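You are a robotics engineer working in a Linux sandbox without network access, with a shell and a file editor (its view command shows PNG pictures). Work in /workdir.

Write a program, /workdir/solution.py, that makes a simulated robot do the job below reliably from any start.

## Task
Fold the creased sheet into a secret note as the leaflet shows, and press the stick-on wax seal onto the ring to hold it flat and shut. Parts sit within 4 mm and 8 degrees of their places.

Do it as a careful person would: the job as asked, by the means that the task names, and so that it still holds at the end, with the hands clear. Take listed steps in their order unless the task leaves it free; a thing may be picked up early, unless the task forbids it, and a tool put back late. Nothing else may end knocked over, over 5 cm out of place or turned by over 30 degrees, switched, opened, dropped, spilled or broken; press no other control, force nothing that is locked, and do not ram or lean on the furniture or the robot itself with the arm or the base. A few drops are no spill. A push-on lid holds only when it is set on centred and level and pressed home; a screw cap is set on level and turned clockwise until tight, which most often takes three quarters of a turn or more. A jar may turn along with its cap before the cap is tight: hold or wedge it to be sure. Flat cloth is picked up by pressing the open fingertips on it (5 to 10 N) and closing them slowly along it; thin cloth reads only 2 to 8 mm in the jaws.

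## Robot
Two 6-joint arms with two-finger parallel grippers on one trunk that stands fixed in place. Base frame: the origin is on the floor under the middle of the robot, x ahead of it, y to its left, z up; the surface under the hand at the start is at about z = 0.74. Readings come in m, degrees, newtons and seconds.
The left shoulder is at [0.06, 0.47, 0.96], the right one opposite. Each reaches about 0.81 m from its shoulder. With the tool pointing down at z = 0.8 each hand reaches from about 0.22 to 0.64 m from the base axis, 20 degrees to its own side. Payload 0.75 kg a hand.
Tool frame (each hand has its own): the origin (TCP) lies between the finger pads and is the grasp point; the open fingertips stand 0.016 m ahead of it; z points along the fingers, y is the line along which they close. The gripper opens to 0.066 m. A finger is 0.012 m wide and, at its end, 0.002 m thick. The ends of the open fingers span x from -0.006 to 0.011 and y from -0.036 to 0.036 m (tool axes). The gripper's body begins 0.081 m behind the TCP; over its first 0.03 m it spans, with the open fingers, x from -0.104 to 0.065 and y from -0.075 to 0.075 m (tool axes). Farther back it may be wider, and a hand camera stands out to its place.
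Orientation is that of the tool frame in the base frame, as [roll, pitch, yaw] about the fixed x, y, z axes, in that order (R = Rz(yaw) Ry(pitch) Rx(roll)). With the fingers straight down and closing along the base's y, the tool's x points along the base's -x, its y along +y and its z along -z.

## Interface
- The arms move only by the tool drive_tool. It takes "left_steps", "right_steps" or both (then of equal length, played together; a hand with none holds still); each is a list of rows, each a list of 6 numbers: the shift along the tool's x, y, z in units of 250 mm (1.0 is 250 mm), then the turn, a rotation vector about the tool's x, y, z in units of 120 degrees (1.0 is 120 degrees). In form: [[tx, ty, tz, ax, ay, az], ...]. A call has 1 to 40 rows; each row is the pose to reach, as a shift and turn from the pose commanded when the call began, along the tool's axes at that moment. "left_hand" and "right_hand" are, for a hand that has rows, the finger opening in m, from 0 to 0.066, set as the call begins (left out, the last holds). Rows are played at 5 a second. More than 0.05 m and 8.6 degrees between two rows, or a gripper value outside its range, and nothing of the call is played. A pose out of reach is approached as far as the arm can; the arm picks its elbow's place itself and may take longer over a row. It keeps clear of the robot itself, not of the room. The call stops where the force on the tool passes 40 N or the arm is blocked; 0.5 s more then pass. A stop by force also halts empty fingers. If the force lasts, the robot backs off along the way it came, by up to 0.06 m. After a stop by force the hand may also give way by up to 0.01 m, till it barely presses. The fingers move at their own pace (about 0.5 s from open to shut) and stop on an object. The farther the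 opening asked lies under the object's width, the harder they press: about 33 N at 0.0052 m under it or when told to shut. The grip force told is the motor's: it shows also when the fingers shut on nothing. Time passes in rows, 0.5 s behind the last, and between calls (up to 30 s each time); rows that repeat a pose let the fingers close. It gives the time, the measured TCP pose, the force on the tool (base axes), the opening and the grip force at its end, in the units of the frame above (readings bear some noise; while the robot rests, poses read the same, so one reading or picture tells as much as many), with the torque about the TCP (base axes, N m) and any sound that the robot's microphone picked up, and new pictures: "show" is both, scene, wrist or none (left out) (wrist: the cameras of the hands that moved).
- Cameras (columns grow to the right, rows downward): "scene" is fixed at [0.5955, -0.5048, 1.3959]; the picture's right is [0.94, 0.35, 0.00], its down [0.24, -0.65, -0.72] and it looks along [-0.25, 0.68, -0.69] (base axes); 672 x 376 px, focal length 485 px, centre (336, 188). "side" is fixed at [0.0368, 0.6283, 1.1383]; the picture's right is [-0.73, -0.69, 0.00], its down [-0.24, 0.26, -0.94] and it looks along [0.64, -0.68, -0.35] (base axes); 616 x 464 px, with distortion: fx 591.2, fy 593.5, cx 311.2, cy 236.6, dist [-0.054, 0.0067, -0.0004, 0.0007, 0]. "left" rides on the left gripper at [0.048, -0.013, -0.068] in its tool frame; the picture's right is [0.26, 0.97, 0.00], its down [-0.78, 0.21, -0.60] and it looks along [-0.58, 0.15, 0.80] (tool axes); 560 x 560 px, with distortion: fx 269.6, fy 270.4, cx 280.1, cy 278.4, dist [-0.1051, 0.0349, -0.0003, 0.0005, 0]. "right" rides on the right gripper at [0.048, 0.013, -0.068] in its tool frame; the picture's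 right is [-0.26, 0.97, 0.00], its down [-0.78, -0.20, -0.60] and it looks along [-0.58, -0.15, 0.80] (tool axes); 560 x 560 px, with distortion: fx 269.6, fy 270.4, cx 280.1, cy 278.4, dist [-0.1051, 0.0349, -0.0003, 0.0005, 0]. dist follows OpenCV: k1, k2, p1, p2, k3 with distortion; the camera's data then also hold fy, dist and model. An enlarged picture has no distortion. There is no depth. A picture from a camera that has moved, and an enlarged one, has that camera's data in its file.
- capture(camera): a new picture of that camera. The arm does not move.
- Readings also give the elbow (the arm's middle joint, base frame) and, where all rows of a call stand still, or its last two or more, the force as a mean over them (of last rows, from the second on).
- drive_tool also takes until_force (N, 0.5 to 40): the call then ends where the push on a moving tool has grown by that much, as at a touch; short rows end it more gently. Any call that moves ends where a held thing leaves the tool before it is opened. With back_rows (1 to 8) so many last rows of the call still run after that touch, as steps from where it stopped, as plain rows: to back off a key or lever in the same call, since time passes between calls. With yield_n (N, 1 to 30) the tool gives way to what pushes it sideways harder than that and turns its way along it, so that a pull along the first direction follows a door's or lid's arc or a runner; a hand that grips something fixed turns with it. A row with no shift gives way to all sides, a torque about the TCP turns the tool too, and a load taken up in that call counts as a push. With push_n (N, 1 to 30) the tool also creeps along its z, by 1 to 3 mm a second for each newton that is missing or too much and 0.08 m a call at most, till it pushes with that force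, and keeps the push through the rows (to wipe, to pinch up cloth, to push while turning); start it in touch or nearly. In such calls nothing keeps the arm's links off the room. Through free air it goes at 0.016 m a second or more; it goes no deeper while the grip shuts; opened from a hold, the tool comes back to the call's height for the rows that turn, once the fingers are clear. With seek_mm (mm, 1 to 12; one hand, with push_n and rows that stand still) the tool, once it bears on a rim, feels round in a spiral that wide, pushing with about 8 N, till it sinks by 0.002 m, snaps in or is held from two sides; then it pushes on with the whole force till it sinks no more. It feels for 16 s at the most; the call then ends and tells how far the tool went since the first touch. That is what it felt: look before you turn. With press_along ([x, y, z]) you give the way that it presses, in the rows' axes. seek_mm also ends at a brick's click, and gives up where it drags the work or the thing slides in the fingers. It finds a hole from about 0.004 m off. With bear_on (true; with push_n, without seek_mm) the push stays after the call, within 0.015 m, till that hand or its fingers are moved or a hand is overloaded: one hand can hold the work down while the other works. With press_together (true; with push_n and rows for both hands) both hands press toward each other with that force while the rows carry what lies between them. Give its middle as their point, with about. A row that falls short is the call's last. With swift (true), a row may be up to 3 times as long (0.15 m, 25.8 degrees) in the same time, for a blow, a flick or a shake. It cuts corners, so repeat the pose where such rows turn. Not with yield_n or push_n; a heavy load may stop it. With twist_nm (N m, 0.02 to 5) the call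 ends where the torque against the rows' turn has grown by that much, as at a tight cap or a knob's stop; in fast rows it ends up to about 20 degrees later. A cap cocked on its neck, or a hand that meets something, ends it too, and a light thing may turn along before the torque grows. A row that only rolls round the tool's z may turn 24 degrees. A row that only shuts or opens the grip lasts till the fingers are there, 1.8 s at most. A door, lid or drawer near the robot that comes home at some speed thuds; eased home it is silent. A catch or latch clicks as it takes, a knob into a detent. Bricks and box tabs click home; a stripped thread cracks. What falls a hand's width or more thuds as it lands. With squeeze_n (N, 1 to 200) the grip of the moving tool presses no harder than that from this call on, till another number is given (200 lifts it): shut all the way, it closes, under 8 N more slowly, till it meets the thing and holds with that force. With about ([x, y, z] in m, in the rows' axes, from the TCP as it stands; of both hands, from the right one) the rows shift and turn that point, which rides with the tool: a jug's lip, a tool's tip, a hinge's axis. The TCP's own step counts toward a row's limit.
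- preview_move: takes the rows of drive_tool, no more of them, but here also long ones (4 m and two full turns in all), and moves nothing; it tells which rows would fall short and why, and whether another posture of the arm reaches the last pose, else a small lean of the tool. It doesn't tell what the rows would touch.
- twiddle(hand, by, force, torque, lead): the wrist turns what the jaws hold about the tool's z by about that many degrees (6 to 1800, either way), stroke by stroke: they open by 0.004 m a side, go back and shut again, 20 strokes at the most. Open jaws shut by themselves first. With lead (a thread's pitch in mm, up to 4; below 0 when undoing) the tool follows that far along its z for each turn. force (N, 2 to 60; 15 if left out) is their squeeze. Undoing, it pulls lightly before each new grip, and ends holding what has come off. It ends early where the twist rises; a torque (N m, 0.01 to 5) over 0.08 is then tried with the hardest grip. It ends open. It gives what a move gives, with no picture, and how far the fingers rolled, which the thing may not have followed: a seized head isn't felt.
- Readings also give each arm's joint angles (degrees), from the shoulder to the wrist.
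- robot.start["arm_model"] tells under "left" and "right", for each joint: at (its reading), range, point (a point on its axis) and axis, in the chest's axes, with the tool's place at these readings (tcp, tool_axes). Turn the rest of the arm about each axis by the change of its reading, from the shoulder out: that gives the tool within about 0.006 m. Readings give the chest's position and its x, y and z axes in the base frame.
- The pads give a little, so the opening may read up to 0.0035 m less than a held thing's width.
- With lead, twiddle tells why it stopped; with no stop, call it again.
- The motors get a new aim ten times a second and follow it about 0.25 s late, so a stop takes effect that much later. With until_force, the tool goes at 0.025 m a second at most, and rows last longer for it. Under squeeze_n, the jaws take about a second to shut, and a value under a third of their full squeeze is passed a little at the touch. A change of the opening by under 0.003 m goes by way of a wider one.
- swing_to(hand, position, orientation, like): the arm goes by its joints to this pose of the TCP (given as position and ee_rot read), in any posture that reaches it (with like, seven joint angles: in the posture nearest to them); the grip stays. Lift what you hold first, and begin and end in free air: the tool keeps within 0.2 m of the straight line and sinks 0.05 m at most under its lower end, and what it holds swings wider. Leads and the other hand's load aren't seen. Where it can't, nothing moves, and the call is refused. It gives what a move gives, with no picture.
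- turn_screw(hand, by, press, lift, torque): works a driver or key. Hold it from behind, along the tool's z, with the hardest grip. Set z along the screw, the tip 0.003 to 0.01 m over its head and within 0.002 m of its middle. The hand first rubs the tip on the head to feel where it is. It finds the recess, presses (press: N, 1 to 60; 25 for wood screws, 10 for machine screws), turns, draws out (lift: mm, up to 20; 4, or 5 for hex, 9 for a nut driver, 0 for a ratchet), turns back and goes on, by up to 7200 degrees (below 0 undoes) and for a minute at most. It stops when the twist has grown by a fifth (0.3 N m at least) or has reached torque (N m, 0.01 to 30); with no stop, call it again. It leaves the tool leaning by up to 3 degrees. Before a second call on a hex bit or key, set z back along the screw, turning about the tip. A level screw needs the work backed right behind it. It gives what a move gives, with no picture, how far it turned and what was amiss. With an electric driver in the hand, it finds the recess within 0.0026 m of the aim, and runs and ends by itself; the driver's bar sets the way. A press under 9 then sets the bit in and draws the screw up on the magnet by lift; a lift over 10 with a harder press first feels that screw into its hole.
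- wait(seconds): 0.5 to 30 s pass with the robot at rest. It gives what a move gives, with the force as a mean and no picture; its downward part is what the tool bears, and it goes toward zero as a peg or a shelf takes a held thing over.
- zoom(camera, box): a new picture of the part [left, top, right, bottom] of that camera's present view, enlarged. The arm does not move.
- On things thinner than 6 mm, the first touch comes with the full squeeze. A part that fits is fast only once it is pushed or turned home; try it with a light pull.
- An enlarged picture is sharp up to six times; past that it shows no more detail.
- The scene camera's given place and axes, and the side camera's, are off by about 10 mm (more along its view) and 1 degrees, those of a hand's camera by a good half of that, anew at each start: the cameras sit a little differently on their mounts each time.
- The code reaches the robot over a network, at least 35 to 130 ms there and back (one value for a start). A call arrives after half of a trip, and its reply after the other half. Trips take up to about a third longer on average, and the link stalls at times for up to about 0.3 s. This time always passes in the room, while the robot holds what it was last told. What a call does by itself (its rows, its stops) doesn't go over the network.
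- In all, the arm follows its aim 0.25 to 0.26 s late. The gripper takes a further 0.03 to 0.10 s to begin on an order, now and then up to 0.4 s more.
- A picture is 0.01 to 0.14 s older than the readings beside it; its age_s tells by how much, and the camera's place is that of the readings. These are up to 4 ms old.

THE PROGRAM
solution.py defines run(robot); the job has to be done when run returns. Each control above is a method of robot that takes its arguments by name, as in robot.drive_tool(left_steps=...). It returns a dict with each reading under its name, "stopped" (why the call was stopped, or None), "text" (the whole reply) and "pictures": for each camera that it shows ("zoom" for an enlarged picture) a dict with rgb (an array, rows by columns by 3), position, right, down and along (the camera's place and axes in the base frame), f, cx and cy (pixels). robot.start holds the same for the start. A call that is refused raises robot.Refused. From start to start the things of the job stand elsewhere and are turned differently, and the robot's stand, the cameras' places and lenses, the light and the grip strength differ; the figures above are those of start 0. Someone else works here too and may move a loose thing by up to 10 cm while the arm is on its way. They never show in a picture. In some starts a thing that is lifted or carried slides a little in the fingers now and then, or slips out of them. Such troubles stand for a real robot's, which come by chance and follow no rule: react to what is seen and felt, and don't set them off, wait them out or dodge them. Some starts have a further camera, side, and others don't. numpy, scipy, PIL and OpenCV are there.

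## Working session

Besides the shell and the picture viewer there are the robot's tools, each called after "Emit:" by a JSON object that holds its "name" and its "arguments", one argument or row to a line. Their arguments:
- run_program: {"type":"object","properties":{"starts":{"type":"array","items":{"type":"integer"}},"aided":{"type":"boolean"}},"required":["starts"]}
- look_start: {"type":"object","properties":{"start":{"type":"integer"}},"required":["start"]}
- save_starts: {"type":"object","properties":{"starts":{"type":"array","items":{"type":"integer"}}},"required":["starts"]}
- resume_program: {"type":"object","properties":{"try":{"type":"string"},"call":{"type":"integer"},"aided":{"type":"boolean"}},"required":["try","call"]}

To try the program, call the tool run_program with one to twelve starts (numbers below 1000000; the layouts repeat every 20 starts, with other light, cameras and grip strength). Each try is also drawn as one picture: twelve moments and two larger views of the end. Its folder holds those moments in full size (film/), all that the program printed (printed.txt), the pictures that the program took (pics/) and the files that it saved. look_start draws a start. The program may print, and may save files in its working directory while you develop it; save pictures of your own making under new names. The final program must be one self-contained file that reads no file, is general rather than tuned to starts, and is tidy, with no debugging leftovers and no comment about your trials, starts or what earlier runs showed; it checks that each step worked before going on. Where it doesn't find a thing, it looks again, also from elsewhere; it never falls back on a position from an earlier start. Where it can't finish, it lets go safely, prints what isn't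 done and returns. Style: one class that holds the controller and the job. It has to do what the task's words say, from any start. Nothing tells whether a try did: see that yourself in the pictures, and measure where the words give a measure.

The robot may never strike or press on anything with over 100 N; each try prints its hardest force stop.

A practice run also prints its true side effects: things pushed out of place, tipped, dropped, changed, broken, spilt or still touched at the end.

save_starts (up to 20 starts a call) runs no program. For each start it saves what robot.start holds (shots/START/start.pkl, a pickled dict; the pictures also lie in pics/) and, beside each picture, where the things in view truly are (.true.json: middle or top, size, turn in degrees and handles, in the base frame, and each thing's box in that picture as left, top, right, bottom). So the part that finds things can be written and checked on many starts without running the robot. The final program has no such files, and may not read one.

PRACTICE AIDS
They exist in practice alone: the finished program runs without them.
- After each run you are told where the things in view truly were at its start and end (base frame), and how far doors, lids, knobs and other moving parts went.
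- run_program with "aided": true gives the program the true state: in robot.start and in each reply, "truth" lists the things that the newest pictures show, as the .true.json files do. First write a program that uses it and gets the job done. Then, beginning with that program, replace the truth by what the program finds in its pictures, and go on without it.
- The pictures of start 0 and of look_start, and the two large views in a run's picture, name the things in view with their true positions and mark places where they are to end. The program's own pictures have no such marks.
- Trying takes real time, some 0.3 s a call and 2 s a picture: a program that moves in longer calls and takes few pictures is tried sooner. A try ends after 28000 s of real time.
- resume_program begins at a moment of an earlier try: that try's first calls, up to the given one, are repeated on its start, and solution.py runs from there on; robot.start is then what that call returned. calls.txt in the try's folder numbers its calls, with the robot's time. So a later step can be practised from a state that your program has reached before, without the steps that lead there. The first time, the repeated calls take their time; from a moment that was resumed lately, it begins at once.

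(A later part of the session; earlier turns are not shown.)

```bash
cd /workdir && cat p3.py
```

```text
    # ---- sight ----

    def shoot(self, hand):
        """A picture from a hand's camera, with the joint readings that go with it."""
        picture = dict(self.robot.capture(camera=hand)["pictures"][hand], hand=hand)
        picture["image"] = picture["rgb"].astype("f4")
        picture["joints"] = self.joints(hand, camera_pose(picture) @ np.linalg.inv(self.mount[hand]))
        return picture

    def view(self, picture):
        """The transform from the room into the frame of the picture's camera."""
        hand = picture["hand"]
        return np.linalg.inv(self.true_camera(hand, picture["joints"], self.errors[hand]))

    def place(self):
        return self.lay["now"][:3].copy()

    def angles(self):
        return self.lay["now"][3:].copy()

    def sheet(self):
        return on_table(self.place())

    def expect(self, place=None, angles=None, shift=0.004, bend=1.5 * DEG):
        """Begin a new lay of the sheet, as it may have been moved or bent: its place (x, y, turn) and fold angles."""
        values = np.r_[self.place() if place is None else place, self.angles() if angles is None else angles]
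        if self.lays and not any(sighting["lay"] == len(self.lays) - 1 for sighting in self.sightings):
            self.lays.pop()
        self.lay = {"now": values, "prior": values.copy(), "spread": np.r_[shift, shift, shift * 8, bend * np.ones(4)]}
        self.lays.append(self.lay)
        self.adjust(1)

    def sighting_miss(self, sighting, x):
        """A sighting's residuals, given the arm's errors and the sheet's lay."""
        camera = self.true_camera(sighting["hand"], sighting["joints"], x[:18])
        offset = unnudge(sighting["view"] @ np.linalg.inv(on_table(x[18:21])) @ camera)
        return sighting["rows"] @ np.r_[offset, x[21:] - sighting["angles"]] + sighting["rest"]

    def unknowns(self, sighting):
        """The indices and values of the arm's errors and the sheet's lay that bear on a sighting."""
        hand, lay = sighting["hand"], sighting["lay"]
        return (np.r_[18 * HANDS.index(hand) + np.arange(18), 36 + 7 * lay + np.arange(7)],
                np.r_[self.errors[hand], self.lays[lay]["now"]])

    def terms(self):
        """For the fingers' most typical fit and for each sighting: the unknowns' indices, residuals, slopes, weight."""
        for hand, fits in self.finger_fits.items():
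            if fits:
                at, rows, rest = min(fits, key=lambda fit: sum(np.linalg.norm(fit[0] - other[0]) for other in fits))
                yield 18 * HANDS.index(hand) + np.arange(12, 18), rows @ (self.errors[hand][12:] - at) + rest, rows, 1
        for sighting in self.sightings:
            indices, values = self.unknowns(sighting)
            fresh = "slope" not in sighting
            if fresh or np.abs(values - sighting["at"]).max() > 0.002:
                sighting["at"], sighting["slope"] = values, slopes(lambda x: self.sighting_miss(sighting, x), values)[1]
            miss = self.sighting_miss(sighting, values)
            yield indices, miss, sighting["slope"], 1 if fresh else 1 / (1 + miss @ miss / 40)

    def adjust(self, rounds=2):
        """Fit the arms' errors and every lay of the sheet to all pictures so far."""
        parts = [self.errors[hand] for hand in HANDS] + [lay["now"] for lay in self.lays]
        prior = np.concatenate([np.zeros(36)] + [lay["prior"] for lay in self.lays])
        spread = np.concatenate([ARM_SPREAD] * 2 + [lay["spread"] for lay in self.lays])
        for _ in range(rounds):
            x = np.concatenate(parts)
            information, pull = np.diag(spread ** -2.0), (x - prior) / spread ** 2
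            for indices, miss, slope, weight in self.terms():
                information[np.ix_(indices, indices)] += weight * slope.T @ slope
                pull[indices] += weight * slope.T @ miss
            x -= np.linalg.solve(information, pull)
            for part, values in zip(parts, np.split(x, np.cumsum([len(part) for part in parts]))):
                part[:] = values
        self.covariance = np.linalg.inv(information)

    def surprise(self, sighting):
        """How badly a sighting fits the present estimate, in squared standard deviations."""
        indices, values = self.unknowns(sighting)
        miss, slope = slopes(lambda x: self.sighting_miss(sighting, x), values)
        scatter = np.eye(len(miss)) + slope @ self.covariance[np.ix_(indices, indices)] @ slope.T
        return miss @ np.linalg.solve(scatter, miss)

    def fit_fingers(self, picture):
        """Find the camera's mount from the outline of the open fingers."""
        hand, image = picture["hand"], picture["image"].max(2)
        lines = finger_lines(WIDE)
        spans = [np.linspace(0.25, 0.8, 8), np.linspace(0.08, 1, 24), np.linspace(0.08, 1, 24)] * 2
        points = np.vstack([a + t[:, None] * (b - a) for (a, b), t in zip(lines, spans)])
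        ways = np.vstack([[b - a] * len(t) for (a, b), t in zip(lines, spans)])
        inside = np.sign(points[:, 1:2]) * [0, WIDE / 2 + 0.003, 0]

        def edges(errors):
            view = np.linalg.inv(self.mount[hand] @ nudge(errors))
            pixels, outward = normals(picture, apply(view, points), ways @ view[:3, :3].T)
            away = pixels - project(picture, apply(view, inside))
            return pixels, outward * np.sign((away * outward).sum(1))[:, None]

        shifts = np.mgrid[-15:15.1:1.5, -15:15.1:1.5, -30:30.1:3].reshape(3, -1).T * 1e-3
        outward = edges(np.zeros(6))[1]
        pixels = project(picture, apply(np.linalg.inv(self.mount[hand]), points) - shifts[:, None])
        dark = cv2.GaussianBlur((image < 72).astype("f4"), (0, 0), 2)
        score = (sample(dark, pixels - 4 * outward) - sample(dark, pixels + 4 * outward)).mean(1)
        guess = np.r_[shifts[score.argmax()], 0, 0, 0]
        for reach in (10, 6, 3, 2):
            pixels, outward = edges(guess)
            found, good = find_steps(image, pixels, outward, reach, finger_to_room)
            guess, miss, slope = refine(lambda x: ((edges(x)[0] - found) * outward).sum(1)[good],
                                        guess, ARM_SPREAD[12:], reach / 3)
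        if (np.abs(miss) < 0.7).sum() >= 70:
            self.finger_fits[hand].append((guess, *condense(slope, miss, reach / 3, PICTURE_SPREAD / 2)))

    def search_sheet(self, picture, angles, reach, turn_reach):
        """The sheet's place, near the expected one, that best explains the paper and table in a picture."""
        image, view = picture["image"], self.view(picture)
        paper = cv2.GaussianBlur(is_paper(image).astype("f4") - is_table(image), (0, 0), 2)
        outline = np.vstack(panels(angles))
        hull = outline[cv2.convexHull(outline[:, :2].astype("f4"), returnPoints=False)[:, 0]]
        closed = np.vstack([hull, hull[:1]])
        run = np.r_[0, np.linalg.norm(np.diff(closed, axis=0), axis=1).cumsum()]
        rim = np.array([np.interp((np.arange(40) + 0.5) / 40 * run[-1], run, column) for column in closed.T]).T
        outward = unit(np.cross(np.roll(rim, -1, 0) - np.roll(rim, 1, 0), UP))
        place = self.place()
        for span, turn_span, step in ((reach, turn_reach, 0.012), (0.012, 6 * DEG, 0.004)):
            probes = np.vstack([rim - outward * step, rim + outward * step])
            shifts = np.array([(x, y, 0) for x, y in product(np.arange(-span, span + 1e-9, step), repeat=2)])
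            best = []
            for spin in np.arange(-turn_span, turn_span + 1e-9, step * 8):
                points = apply(view @ on_table(place + UP * spin), probes) + (shifts @ view[:3, :3].T)[:, None]
                seen = sample(paper, project(picture, points))
                score = (seen[:, :40] - seen[:, 40:]).mean(1)
                best.append((score.max(), place + shifts[score.argmax()] + UP * spin))
            place = max(best, key=lambda entry: entry[0])[1]
        return place

    def fit_sheet(self, picture, place, angles):
        """Fit the camera's pose and the fold angles to the sheet's outline; counts the points that match and miss."""
        image, view = picture["image"], self.view(picture) @ on_table(place)
        spread = np.r_[[0.015] * 3, [3 * DEG] * 3, np.sqrt(np.diag(self.covariance)[-4:]) + DEG]
        guess, middle = np.zeros(10), np.array(image.shape[1::-1]) / 2

        def shapes(x):
            moved = np.linalg.inv(nudge(x[:6])) @ view
            return [apply(moved, shape) for shape in panels(angles + x[6:])]

        def residuals(x):
            modelled = project(picture, EDGE_POINTS[good] @ np.vstack(shapes(x)))
            return ((modelled - found[good]) * outward[good]).sum(1)

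        for reach in (14, 8, 4, 3):
            outlines = shapes(guess)
            points, ways = EDGE_POINTS @ np.vstack(outlines), EDGE_WAYS @ np.vstack(outlines)
            pixels, outward = normals(picture, points, ways)
            beside = np.array([0.0015, 0.018])[:, None, None] * unit(np.cross(points, ways))
            side = covered(outlines, unit(points) + beside).any(0) * 1 - covered(outlines, unit(points) - beside).any(0)
            outward = outward * side[:, None]
            found, good = find_steps(image, pixels, outward, reach, paper_to_table)
            shown = (side != 0) & (points[:, 2] > 0.03) & (np.abs(pixels - middle) < middle - 10).all(1)
            good &= shown
            inner, outer = sample(image, pixels - 4 * outward), sample(image, pixels + 4 * outward)
            blank = shown & (is_table(inner) | (inner.min(1) > 90)) & (np.abs(outer / (inner + 1) - 1).max(1) < 0.12)
            if good.sum() < 25:
                return {"view": view, "angles": angles, "matched": 0, "missed": blank.sum()}
            guess, miss, _ = refine(residuals, guess, spread, reach / 5)
        view, angles = np.linalg.inv(nudge(guess[:6])) @ view, angles + guess[6:]
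        miss, slope = slopes(residuals, np.zeros(10))
        noise = np.r_[PICTURE_SPREAD, 0.1 * DEG + np.abs(angles) / 200]
        rows, rest = condense(slope / np.hypot(0.6, miss)[:, None], miss, 0.6, noise)
        matched = np.zeros(len(good), bool)
        matched[good] = np.abs(miss) < 1
        return {"hand": picture["hand"], "joints": picture["joints"], "view": view, "angles": angles, "rows": rows,
                "rest": rest, "place": place_of(np.linalg.inv(self.view(picture)) @ view), "matched": matched.sum(),
                "missed": (~matched & (good | blank)).sum()}

    def discord(self, picture, fit):
        """The number of pixels that show table where a fit has the sheet, or paper where it has the table."""
        if "rays" not in picture:
            rows, columns = np.indices(picture["image"].shape[:2])[:, ::2, ::2]
            picture["rays"], image = rays(picture, np.dstack([columns, rows])), picture["image"][rows, columns]
            camera = np.linalg.inv(self.view(picture))
            ways = picture["rays"] @ camera[:3, :3].T
            ground = camera[:3, 3] + ways * (TABLE - camera[2, 3]) / np.minimum(ways[..., 2:], -0.01)
            inside = ((ways[..., 2] < -0.2) & (ground[..., 0] > self.near) & (ground[..., 1] < self.left)
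                      & (self.clearance(ground) > 0))
            dark = cv2.connectedComponents((image.max(-1) < 72).astype("u1"))[1]
            fingers = np.isin(dark, dark[-1]) & (dark > 0)
            picture["table"], picture["paper"] = is_table(image), (greenness(image) < 0.1) & inside & ~fingers
        sheet = covered([apply(fit["view"], shape) for shape in panels(fit["angles"])], picture["rays"])
        return 4 * np.where(sheet, picture["table"], picture["paper"]).sum()

    def try_lays(self, pictures, reach=0, turn_reach=0):
        """Fits of the sheet to all the pictures with their costs, the best first; a doubted fold may have any angle."""
        guesses, trials = [self.angles()], []
        if self.doubted is not None:
            guesses += [np.where(np.arange(4) == self.doubted, angle * DEG, np.minimum(guesses[0], PRESSED_ANGLES))
                        for angle in range(15, 176, 16)]
        for angles in guesses:
            place = self.search_sheet(pictures[0], angles, reach, turn_reach) if reach else self.place()
            for flip in (0, np.pi) if turn_reach > 1 else (0,):
                fits = [self.fit_sheet(picture, place + UP * flip, angles) for picture in pictures]
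                cost = sum(fit["missed"] + self.discord(picture, fit) / 20 for picture, fit in zip(pictures, fits))
                found = np.array([fit["angles"] for fit in fits])
                hidden = (self.doubted in (LEFT_CORNER, RIGHT_CORNER)
                          and not 8 * DEG <= np.median(found[:, self.doubted]) <= 170 * DEG)
                cost += np.ptp(found, axis=0).max() / (2 * DEG) + 3 * bool(trials) + 40 * hidden
                trials.append((cost, flip, fits))
        return sorted(trials, key=lambda trial: trial[0])

    def recognise(self, pictures):
        """Sightings of the sheet that agree in all the pictures, searched ever farther off."""
        searches = ((0, 0), (0.048, 18 * DEG), (0.144, 48 * DEG), (0.204, np.pi / 2))
        for search in searches if self.sightings else searches[-1:]:
            (cost, flip, fits), *rivals = self.try_lays(pictures, *search)
            clear = all(rival > cost + 10 for rival, other, _ in rivals if other != flip)
            if clear and all(fit["matched"] > max(50, 4 * fit["missed"]) for fit in fits):
                return fits
        return []

    def take_in(self, picture, sighting):
        """Add a sighting to the estimate; True if it shows that the sheet has been moved."""
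        sighting["lay"] = len(self.lays) - 1
        moved = not self.sightings or self.surprise(sighting) > 60
        if moved:
            self.expect(sighting["place"], sighting["angles"], 0.05, 3 * DEG)
            sighting["lay"] = len(self.lays) - 1
        self.sightings.append(sighting)
        self.adjust(3)
        self.chart(picture)
        return moved

    def chart(self, picture):
        """Note where the table is bare, and from that its near and left edges and the leaflet's foot (x and slant)."""
        view = self.view(picture)
        points = apply(view, CHART)
        colour = sample(picture["image"], project(picture, points))
        outlines = [apply(view @ self.sheet(), shape * (1.07, 1.12, 1)) for shape in panels(self.angles())]
        shown = (unit(points)[..., 2] > 0.6) & ~covered(outlines, points)
        bare = is_table(colour)
        self.free += 0.5 * (shown & (bare | (colour.max(-1) > 90))) * (2 * bare - 1 - self.free)
        table, xs, ys = self.free > 0.1, CHART[0, :, 0], CHART[:, 0, 1]
        self.near, self.left = xs[np.argmax(table.sum(0) >= 5)], ys[::-1][np.argmax(table.sum(1)[::-1] >= 12)]
        rows = np.flatnonzero(ys < 0.145)
        gain = np.select([table, self.free < -0.1], [1, -3], 0.05).cumsum(1)
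        lines = np.array(list(product(xs[xs > 0.47], np.arange(-0.36, 0.361, 0.02))))
        columns = np.searchsorted(xs[:-1], lines[:, :1] + lines[:, 1:] * ys[rows])
        self.far = lines[gain[rows, columns].sum(1).argmax()] - (0.004, 0)

    def look(self, hand, centre, heading, lean=0, back=0, distance=0.15):
        """A picture of a spot on the table, leaning less where room is short; azimuths count from the shoulder's."""
        centre, targets = np.r_[centre[:2], TABLE], []
        home = azimuth(self.shoulder(hand) - centre)
        for share in (1, 0.85, 0.7, 0.5, 0):
            rotation = attitude(home + SIDE[hand] * heading * DEG, share * lean * DEG, home + SIDE[hand] * back * DEG)
            target = pose(rotation, centre - rotation @ [0.02, 0, distance])
            target[2, 3] = max(target[2, 3], TABLE + 0.12)
            while np.linalg.norm(apply(target, (0, 0, -WRIST_BEHIND)) - self.shoulder(hand)) > 0.55:
                target[:3, 3] += 0.005 * bearing(home)
            targets.append(target)
        self.travel(hand, max(targets, key=lambda target: min(self.room(hand, target[None], WIDE), ENOUGH)))
        return self.shoot(hand)

    def locate(self):
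        """Find the sheet with the left hand's camera, from elsewhere too if need be; look aslant at a doubted fold."""
        self.park("right")
        views = [(self.place(), 30, 10, 30, 0.2), (WORK_AREA_MIDDLE, 15, 0, 0, 0.25), ((0.36, 0.03), 60, 0, 0, 0.25),
                 ((0.38, 0.24), -30, 0, 0, 0.25), ((0.46, 0.1), -100, 0, 0, 0.25)]
        for view in views if self.sightings else views[1:]:
            pictures = [self.look("left", *view)]
            if not self.finger_fits["left"]:
                self.fit_fingers(pictures[0])
                self.adjust()
            sightings = self.recognise(pictures)
            if sightings and self.doubted is not None:
                place = sightings[0]["place"]
                side = np.clip(wrap(place[2] + np.pi / 2 - azimuth(self.shoulder("left") - place)) / DEG, -50, -20)
                for swing in VIEW_SWINGS[self.doubted]:
                    pictures.append(self.look("left", place, side + swing, 46, side + swing, 0.16))
                sightings = self.recognise(pictures)
            for picture, sighting in zip(pictures, sightings):
                self.take_in(picture, sighting)
            if sightings:
                self.doubted = None
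                return
        raise RuntimeError("the sheet was not found")

    def calibrate(self, hand):
        """Look at the sheet from several postures, to learn where this arm truly goes."""
        self.park(OTHER[hand])
        views, seen = [(110, 25, 50), (50, 0, 0), (20, 35, -45), (-40, 20, -50), (-110, 30, -30), (-20, 15, 40)], 0
        for view in views * 3:
            picture = self.look(hand, self.place(), *view)
            if len(self.finger_fits[hand]) < 5:
                self.fit_fingers(picture)
                self.adjust(1)
            for sighting in self.recognise([picture]):
                seen += not self.take_in(picture, sighting)
            if seen == len(views):
                break
        if seen < 4:
            raise RuntimeError(f"the {hand} camera does not see the sheet")
        self.calibrated.add(hand)

    def confirm(self, picture):
        """See in a picture that the sheet still lies where it was; gives the picture."""
        planned = self.place()
        sighting = self.fit_sheet(picture, planned, self.angles())
        if sighting["matched"] > max(40, 5 * sighting["missed"]):
            self.take_in(picture, sighting)
        moved = self.place() - planned
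        distance = np.hypot(*moved[:2]) + 0.1 * abs(wrap(moved[2]))
        if sighting["missed"] > max(20, sighting["matched"] / 2) or distance > 0.015:
            raise RuntimeError("the sheet has been moved")
        return picture

    def see_star(self, picture, height):
        """The seal's star as if it lay level at a height: its middle, the bearing of a point, its relative size."""
        red, green, blue = picture["image"].transpose(2, 0, 1)
        hue = (green - blue) / np.maximum(red - blue, 1)
        yellow = ((red > 1.1 * blue + 15) & (hue > 0.44) & (hue < 1.15)).astype("u1")
        wax = (red > 1.08 * green + 10) & (hue < 0.35)
        count, labels, sizes, pixels = cv2.connectedComponentsWithStats(yellow)
        view, stars = self.view(picture), []
        camera = np.linalg.inv(view)
        grid = np.add.outer(*np.arange(-0.022, 0.0221, 0.0004) * [[1], [1j]])
        patch = np.dstack([grid.real, grid.imag, np.zeros(grid.shape)])
        for label in range(1, count):
            way = camera[:3, :3] @ rays(picture, pixels[label])
            middle = camera[:3, 3] + way * (height - camera[2, 3]) / min(way[2], -0.01)
            if sizes[label, 4] < 30 or way[2] > -0.3 or self.before_leaflet(middle) < 0:
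                continue
            masks = np.dstack([labels == label, wax]).astype("f4")
            seen = sample(masks, project(picture, apply(view, middle + patch)))
            star, rim = seen[..., 0] + 1e-9, seen[..., 1]
            centre, scale = (star * grid).sum() / star.sum(), np.sqrt(star.sum() * 0.0004 ** 2 / STAR_AREA)
            spokes = grid - centre
            points = (star * spokes ** 5 / (abs(spokes) ** 3 + 1e-12)).sum() / (star * abs(spokes) ** 2).sum()
            if 0.6 < scale < 1.25 and abs(points) > 0.3 and rim[abs(abs(spokes) - 0.017 * scale) < 0.002].mean() > 0.8:
                stars.append((abs(points), middle + (centre.real, centre.imag, 0), np.angle(points) / 5, scale))
        return max(stars, key=lambda star: star[0])[1:] if stars else None

    def see_seal(self, picture):
        """Note the frame of the seal's underside, on its holder or lower down; False if the picture doesn't show it."""
        view = self.view(picture)
        star, camera = self.see_star(picture, HOLDER_TOP + SEAL_THICKNESS), np.linalg.inv(view)[:3, 3]
        on_holder = star is not None and camera[2] - (camera[2] - star[0][2]) / star[2] > TABLE + 0.028
        if not on_holder:
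            star = self.see_star(picture, TABLE + SEAL_THICKNESS + 0.001)
            if star is None:
                return False
        backs = star[1] + np.arange(5) * 72 * DEG
        if on_holder:
            block = list(product((0.03, 0.04, 0.05, 0.06), np.linspace(-0.03, 0.03, 7), [-SEAL_THICKNESS]))
            beyond = list(product([0.075], np.linspace(-0.03, 0.03, 14), [-SEAL_THICKNESS]))
            probes = np.array([apply(view @ pose(turn(UP * back), star[0]), block + beyond) for back in backs])
            bare = is_table(sample(picture["image"], project(picture, probes)))
            back = backs[np.argmax(bare[:, len(block):].mean(1) - 2 * bare[:, :len(block)].mean(1))]
            self.holder = star[0] + HOLDER_BEHIND * bearing(back)
        else:
            back = backs[np.argmax(np.cos(backs - (0 if self.seal is None else azimuth(self.seal[:3, 1]))))]
        self.seal = pose(turn(UP * (back - np.pi / 2)), star[0] - UP * SEAL_THICKNESS)
        return True

    def find_seal(self):
        """Look for the seal with the right hand's camera: where it was last, then over the table."""
        spots = [(0.41, -0.15), (0.34, -0.03), (0.3, -0.22), (0.5, -0.2), (0.47, -0.04), (0.38, -0.3)]
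        for spot in spots if self.seal is None else [self.seal[:2, 3], *spots]:
            if self.see_seal(self.look("right", spot, -50, distance=0.19)):
                return
        raise RuntimeError("the seal was not found")

    def see_ring(self, picture):
        """Note the middle of the ring on the closed note, in the sheet's frame; False if too little of it shows."""
        ways, offsets = bearing(np.arange(90) * 4 * DEG), np.arange(-0.009, 0.009, 0.0003)
        centre, view = RING, self.view(picture) @ self.sheet()
        for scale in (0.002, 0.0007):
            spokes = centre + (RING_RADIUS + offsets)[:, None] * ways[:, None]
            colours = sample(picture["image"], project(picture, apply(view, spokes)))
            red = colours[..., 0]
            paper = np.where(red < 1.4 * colours[..., 1], red, 0)
            paper = np.minimum(paper[:, :-10], paper[:, 10:])
            dip = (paper - red[:, 5:-5]) / (paper + 20)
            good, found = dip.max(1) > 0.15, offsets[5 + dip.argmax(1)]
            shift, miss, _ = refine(lambda x: (ways[:, :2] @ x - found)[good], np.zeros(2), (0.01, 0.01), scale, 6)
            centre = centre + (*shift, 0)
        if (np.abs(miss) < 0.0007).sum() < 22:
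            return False
        self.ring = centre
        return True
```

```bash
cd /workdir && cat p4.py
```

```text
    # ---- planning ----

    def before_leaflet(self, points):
        """How far points lie in front of the leaflet."""
        x, y, z = np.moveaxis(points, -1, 0)
        return 0.9 * (self.far[0] + self.far[1] * y + LEAFLET_SLOPE * (z - TABLE) - x)

    def clearance(self, points, trunk_margin=0.0):
        """How far points are from the leaflet, the robot's trunk, the things at the side and the seal's holder."""
        x, y, z = np.moveaxis(points, -1, 0)
        distances = [self.before_leaflet(points),
                     outside(np.minimum(x - TRUNK_FRONT, y - WORK_AREA_RIGHT), z - TRUNK_TOP) - trunk_margin]
        if self.holder is not None:
            beside = np.hypot(x - self.holder[0], y - self.holder[1]) - HOLDER_RADIUS
            distances.append(outside(beside, z - self.holder[2]))
        return np.minimum.reduce(distances)

    def room(self, hand, tools, opening):
        """The least room that a hand has through series of poses, from the things around it and its joints' limits."""
        joints, (centres, radii) = self.rough_joints(hand, tools), hand_balls(tools, opening)
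        slack = np.minimum(joints - SAFE_JOINTS[0], SAFE_JOINTS[1] - joints).min((-1, -2))
        flips = (np.abs(np.diff(joints, axis=-2)) > 2).any((-1, -2))
        return np.minimum(0.1 * slack, (self.clearance(centres, self.trunk_margin) - radii).min((-1, -2))) - flips

    def open_room(self, hand, tools):
        """The room of an open hand, with the other hand where it is now."""
        other = OTHER[hand]
        return min(self.room(hand, tools, WIDE), hand_gap(tools, WIDE, self.true_pose(other), self.opening[other]))

    def sheet_room(self, places, angles):
        """How much room the sheet has at places, from the things around it and from the table's edge."""
        frames = on_table(places)
        rim, feet = (points @ np.swapaxes(frames[..., :3, :3], -1, -2) + frames[..., None, :3, 3]
                     for points in (EDGE_POINTS[::3] @ np.vstack(panels(angles)), panels(angles)[-1]))
        inside = np.minimum(feet[..., 0] - self.near, self.left - feet[..., 1])
        return np.minimum(self.clearance(rim).min(-1) + 0.004, inside.min(-1) + 0.02)

    def stands(self, step):
        """Whether a step's panel stands high enough to be pushed down."""
        return step < SEAL and self.angles()[step] > 65 * DEG

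    def plan(self, step, places):
        """For each place of the sheet, the room there is for a step; for the first, the best hold and moves."""
        worker, holds = WORKER[step], hold_options(step)
        angles = np.where(np.arange(4) < step, np.maximum(self.angles(), HELD_ANGLES), self.angles())
        first, second = seal_options() if step == SEAL else (lift_options(step, angles), press_options(step, angles))
        phases = [(second, 0)] if self.stands(step) else [(first, WIDE), (second, 0)]
        sheets = on_table(places)[:, None, None]
        margins = np.minimum(self.room(OTHER[worker], sheets @ holds, 0), self.sheet_room(places, angles)[:, None])
        moves = []
        for options, opening in phases:
            gaps = np.array([hand_gap(options, opening, hold, 0) for hold in holds[:, 1]])
            rooms = np.array([self.room(worker, sheet @ options, opening) for sheet in sheets])
            merits = np.minimum(np.minimum(rooms[:, None], gaps), AMPLE) - np.linspace(0, 0.004, len(options))
            margins = np.minimum(margins, merits.max(-1))
            moves.append(options[merits[0].argmax(-1)])
        best = np.argmax(margins[0] - np.linspace(0, 0.002, len(holds)))
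        return margins.max(-1), (holds[best], *(move[best] for move in moves))

    def best_place(self, step, leeway):
        """Where the sheet should lie for a step, its hem toward the left; None if it may stay."""
        here, choices = self.place(), []
        askew = abs(wrap(here[2]))
        spins = [(0, 0.004)] if step < SEAL and askew > 4 * DEG else []
        if step > FLAP or askew < 12 * DEG:
            margin = self.plan(step, [here])[0][0] + leeway
            if margin > ENOUGH:
                return None
            choices, spins = [(margin, None)], [(here[2], 0.002)] + spins
        for spin, cost in spins:
            places = stations(spin)
            margins = self.plan(step, places)[0]
            best = np.argmax(margins - 0.02 * np.linalg.norm((places - here)[:, :2], axis=1))
            choices.append((min(margins[best], ENOUGH + 0.002) - cost, places[best]))
        return max(choices, key=lambda choice: choice[0])[1]

    def free_room(self, hand, tools, opening):
        """The room of a hand that moves the sheet on its own."""
        gap = hand_gap(tools, opening, parked(OTHER[hand]), WIDE)
        return np.minimum(self.room(hand, tools, opening), gap) - self.loaded(hand)

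    def plan_carry(self, hand, fold, poses, start, goal):
        """The ways on which a pinched sheet can go toward a goal and be let go, each with its least room."""
        way, least = [start], self.free_room(hand, on_table(start) @ poses[:4], WIDE)
        angles = np.maximum(self.angles(), CARRIED_ANGLES * (np.arange(4) == fold))
        for ideal in np.linspace(start, goal, int(abs(goal[2] - start[2]) / (12 * DEG)) + 2)[1:]:
            if least < TIGHT:
                return
            places = np.vstack([ideal, way[-1] * (1, 1, 0) + UP * ideal[2], stations(ideal[2])[::4]])
            tools = on_table(places)[:, None] @ poses[2:]
            tools[:, 0] = on_table(way[-1]) @ poses[3]
            fitting = np.minimum(self.sheet_room(places, angles), AMPLE)
            passing = np.minimum(self.free_room(hand, tools[:, :2], WIDE), fitting)
            ending = np.minimum(self.free_room(hand, tools, WIDE), passing)
            detour = sum(np.linalg.norm((places - other)[:, :2], axis=1) for other in (ideal, ideal, way[-1]))
            best = np.argmax(passing + np.clip(ending, -ENOUGH, ENOUGH) / 2 - 0.04 * detour)
            way, least = way + [places[best]], min(least, passing[best])
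            yield way, min(least, ending[best])

    def plan_turn(self, goal, leeway):
        """The best pinch to turn the sheet toward a goal, from here or from a better place: hand, fold, poses, way."""
        here, plans = self.place(), []
        spin, places = wrap(goal[2] - here[2]), np.vstack([here, stations(here[2])])
        turns = [whole for whole in (spin, spin - np.sign(spin) * 2 * np.pi) if abs(whole) < 3.9]
        distances = np.linalg.norm(places - here, axis=1)
        fitting = np.minimum(self.sheet_room(places, self.angles()), AMPLE)
        for rank, ((fold, poses), hand) in enumerate(product(pinch_options(self.angles()), HANDS)):
            margins = np.minimum(self.free_room(hand, on_table(places)[:, None] @ poses[:4], WIDE), fitting)
            better = np.argmax(margins - 0.03 * distances)
            for start, whole in product({0, better * (distances[better] > 0.012)}, turns):
                for way, least in self.plan_carry(hand, fold, poses, places[start], np.r_[goal[:2], here[2] + whole]):
                    left = abs(wrap(goal[2] - way[-1][2]))
                    cost = 0.004 * (left + (left > DEG)) + (0.003 + leeway) * (start > 0) + 3e-5 * rank
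                    if least > TIGHT and left < max(abs(spin) - 25 * DEG, DEG):
                        plans.append((min(least, 0.012) - cost, hand, fold, poses, way))
        if not plans:
            raise RuntimeError("there is no room to turn the sheet")
        return max(plans, key=lambda plan: plan[0])[1:]

    # ---- moving the sheet ----

    def approach(self, hand, poses, opening):
        """Go to the first of some poses in the sheet's frame and look once more; gives them in the room's frame."""
        above = self.sheet() @ poses[0]
        self.travel(hand, above, WIDE if self.open_room(hand, above[None]) > 0 else opening)
        self.confirm(self.shoot(hand))
        self.grip(hand, opening)
        return self.sheet() @ poses

    def drag(self, goal):
        """Slide the sheet toward a place under one shut fingertip."""
        sheet, shift = self.sheet(), np.r_[(goal - self.place())[:2], 0]
        shift *= min(1, 0.12 / np.linalg.norm(shift))
        options = []
        for x, lean, hand, heading in product((0, -0.04, 0.04), (10, 20, 32), HANDS, (0, -60, 60)):
            home = azimuth(self.shoulder(hand) - sheet[:3, 3])
            contact = touch(apply(sheet, (x, 0.005, 0)), attitude(home + heading * DEG, lean * DEG, home))
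            poses = np.array([lifted(contact, 0.05), contact, shifted(contact, shift + DRAG_LAG * unit(shift))])
            options.append((min(self.free_room(hand, poses, 0), ENOUGH) - 1e-4 * len(options), hand, poses))
        _, hand, poses = max(options, key=lambda option: option[0])
        self.park(OTHER[hand])
        _, contact, end = self.approach(hand, np.linalg.inv(sheet) @ poses, 0)
        self.bear(hand, contact, DRAG_FORCE)
        self.glide(hand, [end], 0.004, DRAG_FORCE)
        self.rise(hand, 0.03)
        self.expect(self.place() + shift, shift=0.01)

    def turn_sheet(self, goal, leeway):
        """Pinch the sheet by hem or flap and carry it round toward a place, or drag it to where that can be done."""
        hand, fold, poses, way = self.plan_turn(goal, leeway)
        if np.any(way[0] != self.place()):
            self.drag(way[0])
            return
        self.park(OTHER[hand])
        _, start, grasp, carry = self.approach(hand, poses[:4], WIDE)
        self.glide(hand, [start])
        self.settle(hand, start)
        self.glide(hand, [grasp], 0.005)
        self.doubted, end = fold, on_table(way[-1]) @ poses
        try:
            self.grip(hand, 0)
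            self.glide(hand, [carry], 0.006)
            self.glide(hand, [*on_table(way[1:]) @ poses[3], end[4]])
        except self.troubles:
            self.opening[hand] = WIDE
            raise
        self.grip(hand, WIDE)
        self.glide(hand, end[5:])
        self.expect(way[-1], np.maximum(self.angles(), PINCHED_ANGLES * (np.arange(4) == fold)), 0.02, 5 * DEG)

    def bring(self, step):
        """Move the sheet till there is room for a step, and hold it down there; gives the working hand's moves."""
        for count in range(8):
            goal = self.best_place(step, 0.001 * count)
            if goal is None:
                break
            if abs(wrap(goal[2] - self.place()[2])) > DEG:
                self.turn_sheet(goal, 0.001 * count)
            else:
                self.drag(goal)
            self.locate()
        margins, (hold, *moves) = self.plan(step, [self.place()])
        if margins[0] < TIGHT:
            raise RuntimeError("there is no room for both hands")
        self.park(WORKER[step])
        helper = OTHER[WORKER[step]]
        self.bear(helper, self.approach(helper, hold, 0)[1], HOLD_FORCE)
        self.expect(bend=5 * DEG)
        return moves

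    # ---- the job ----

    def prepare(self):
        """Learn the arms' errors, and where the seal's holder stands."""
        for hand in HANDS:
            if hand not in self.calibrated:
                self.calibrate(hand)
        self.park("left")
        self.find_seal()
        return True

    def lift(self, hand, poses):
        """Lead a panel over its crease with one open finger, and come back the same way so as not to hook it."""
        self.glide(hand, [poses[1]])
        self.settle(hand, poses[1])
        self.glide(hand, poses[2:9], 0.006)
        self.glide(hand, poses[[7, 6, 5, 9]], 0.012)

    def press(self, hand, poses):
        """Push a standing panel down, and press on three spots along its crease."""
        self.glide(hand, poses[1:7], 0.008)
        for spot in (poses[7], poses[7:9].mean(0), poses[8]):
            self.bear(hand, spot, PRESS_FORCE, 8)
            self.glide(hand, [lifted(spot, 0.007)])
        self.glide(hand, [poses[9]], 0.012)

    def fold(self, step):
        """Do what a fold needs next, to lift the panel or to press it; True if it is folded already."""
        if self.angles()[step] > FOLDED_ANGLES[step]:
            return True
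        hand, moves = WORKER[step], self.bring(step)
        work, opening, angles = (self.press, 0, PRESSED_ANGLES) if len(moves) == 1 else (self.lift, WIDE, 90 * DEG)
        poses = self.approach(hand, moves[0], opening)
        self.doubted = step
        work(hand, poses)
        self.expect(angles=np.where(np.arange(4) == step, angles, self.angles()), bend=4 * DEG)
        self.park(hand)
        return False

    def pick_seal(self):
        """Take the seal by its rim, looking at it again on the way down."""
        grasps = np.array([seal_grasp(lean * DEG) for lean in (0, 12, 24)])
        joints = self.rough_joints("right", lifted(self.seal, 0.09) @ grasps)
        self.grasp = grasps[np.argmax(np.minimum(joints[:, 2], SAFE_JOINTS[0, 2]))]
        self.travel("right", lifted(self.seal @ self.grasp, 0.09), SEAL_OPENING)
        for height in (0.035, 0.012, 0.01):
            if not self.see_seal(self.shoot("right")):
                raise RuntimeError("the seal has been moved")
            self.glide("right", [lifted(self.seal @ self.grasp, height)])
        self.settle("right", lifted(self.seal @ self.grasp, 0.01))
        self.glide("right", [self.seal @ self.grasp], 0.004)
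        self.settle("right", self.seal @ self.grasp, 0.0008)
        self.seal_home = self.seal
        self.grip("right", 0)
        self.glide("right", [lifted(self.seal @ self.grasp, 0.018)], 0.004)
        if not self.loaded("right"):
            raise RuntimeError("the seal is not in the hand")

    def setting(self, height):
        """The tool's pose that holds the seal so high over the ring; a hair toward the hem, it rests flat on that."""
        return self.sheet() @ shifted(self.grasp, self.ring + (0, 0.0008, height))

    def check_grasp(self):
        """See in one picture where the ring is and how the seal sits in the fingers."""
        picture, tool = self.confirm(self.shoot("right")), self.true_pose("right")
        held = tool @ np.linalg.inv(self.grasp)
        star = self.see_star(picture, held[2, 3] + SEAL_THICKNESS)
        if star is None or not self.loaded("right"):
            raise RuntimeError("the seal is not in the hand")
        self.see_ring(picture)
        twist = wrap(5 * (star[1] - azimuth(held[:3, 1]))) / 5
        self.seal = pose(turn(UP * twist) @ held[:3, :3], (*star[0][:2], held[2, 3]))
        self.grasp = np.linalg.inv(self.seal) @ tool

    def carry_seal(self):
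        """Carry the seal low to above the ring, and note how far it has come and turned, also if it slips out."""
        height = (self.true_pose("right") - self.setting(0))[2, 3]
        try:
            if height > 0.1:
                self.travel("right", self.setting(0.06), 0)
            else:
                self.glide("right", [self.setting(max(height, 0.03))])
            self.glide("right", [self.setting(0.03)], 0.008)
        finally:
            self.seal = self.true_pose("right") @ np.linalg.inv(self.grasp)

    def set_seal(self):
        """Lower the seal onto the ring step by step, and let go once it is seen to sit there."""
        self.check_grasp()
        for _ in range(3):
            self.glide("right", [self.setting(0.007)], 0.005)
            self.check_grasp()
            for height in (0.004, 0.002):
                self.settle("right", self.setting(height), 0.0006)
            self.push("right", self.setting(0), HOLD_FORCE / 2)
            self.check_grasp()
            if self.seal_miss() < SEAL_TOLERANCE / 2:
                break
        self.grip("right", SEAL_OPENING)
        self.rise("right", 0.03)

    def seal_miss(self):
        """How far the seal is from the ring's middle."""
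        return np.linalg.norm((self.seal[:3, 3] - apply(self.sheet(), self.ring))[:2])

    def look_at_ring(self):
        """Note where the ring is; True if the seal is seen on it."""
        for height in (0.12, 0.15, 0.1):
            picture = self.confirm(self.look("right", apply(self.sheet(), RING), -20, 15, 0, height))
            if self.see_ring(picture):
                return self.see_seal(picture) and self.seal_miss() < SEAL_TOLERANCE
        raise RuntimeError("the ring was not found")

    def seal_note(self):
        """Hold the hem down, stick the seal on the ring and press it; True if it holds the note shut already."""
        if self.pressed and self.angles()[HEM] > SEALED_ANGLE:
            self.park("left")
            if self.look_at_ring():
                return True
            self.park("right")
        _, presses = self.bring(SEAL)
        self.doubted, self.pressed = HEM, False
        self.expect(angles=np.full(4, 179 * DEG), shift=0.002)
        if not self.loaded("right") and not self.look_at_ring():
            self.find_seal()
            self.pick_seal()
        if self.loaded("right"):
            self.carry_seal()
            self.set_seal()
        presses = shifted(self.sheet(), np.r_[(self.seal[:3, 3] - apply(self.sheet(), RING))[:2], 0]) @ presses
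        self.glide("right", [presses[0]])
        self.grip("right", 0)
        for spot in presses[1:]:
            self.bear("right", spot, SEAL_FORCE, 8)
            self.glide("right", [lifted(spot, 0.007)])
        self.pressed = True
        self.park("right")
        return False

    def stand_back(self):
        """Park both hands, first the one that moved last."""
        for hand in (self.mover, OTHER[self.mover]):
            self.park(hand)

    def persist(self, action, *arguments):
        """Act and look again till the action finds its work done; after trouble, both hands first stand back."""
        trouble = None
        for attempt in range(ATTEMPTS):
            try:
                if trouble or not self.sightings:
                    self.stand_back()
                if attempt or not self.sightings:
                    self.locate()
                trouble = None
                if action(*arguments):
                    return
            except self.troubles as error:
                trouble, self.aim = error, {}  # A stop resets the commands of both arms.
        raise RuntimeError(trouble or "it does not stay in place")

    def leave(self):
        """Put the seal back if it is still in the hand, and clear both hands."""
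        self.stand_back()
        if self.loaded("right"):
            self.travel("right", lifted(self.seal_home @ self.grasp, 0.03), 0)
            self.bear("right", self.seal_home @ self.grasp, 2)
            self.grip("right", SEAL_OPENING)
            self.park("right")

    def run(self):
        """Make the four folds in the leaflet's order, seal the note and clear the hands."""
        step = FLAP
        try:
            self.persist(self.prepare)
            for step in STEPS:
                if step == SEAL:
                    self.persist(self.seal_note)
                else:
                    self.persist(self.fold, step)
        except RuntimeError as trouble:
            print(f"Not done: {', '.join(STEP_NAMES[step:])} ({trouble}).")
        try:
            self.leave()
        except self.troubles as trouble:
            print(f"The hands may not be clear ({trouble}).")


def run(robot):
    NoteFolder(robot).run()
```

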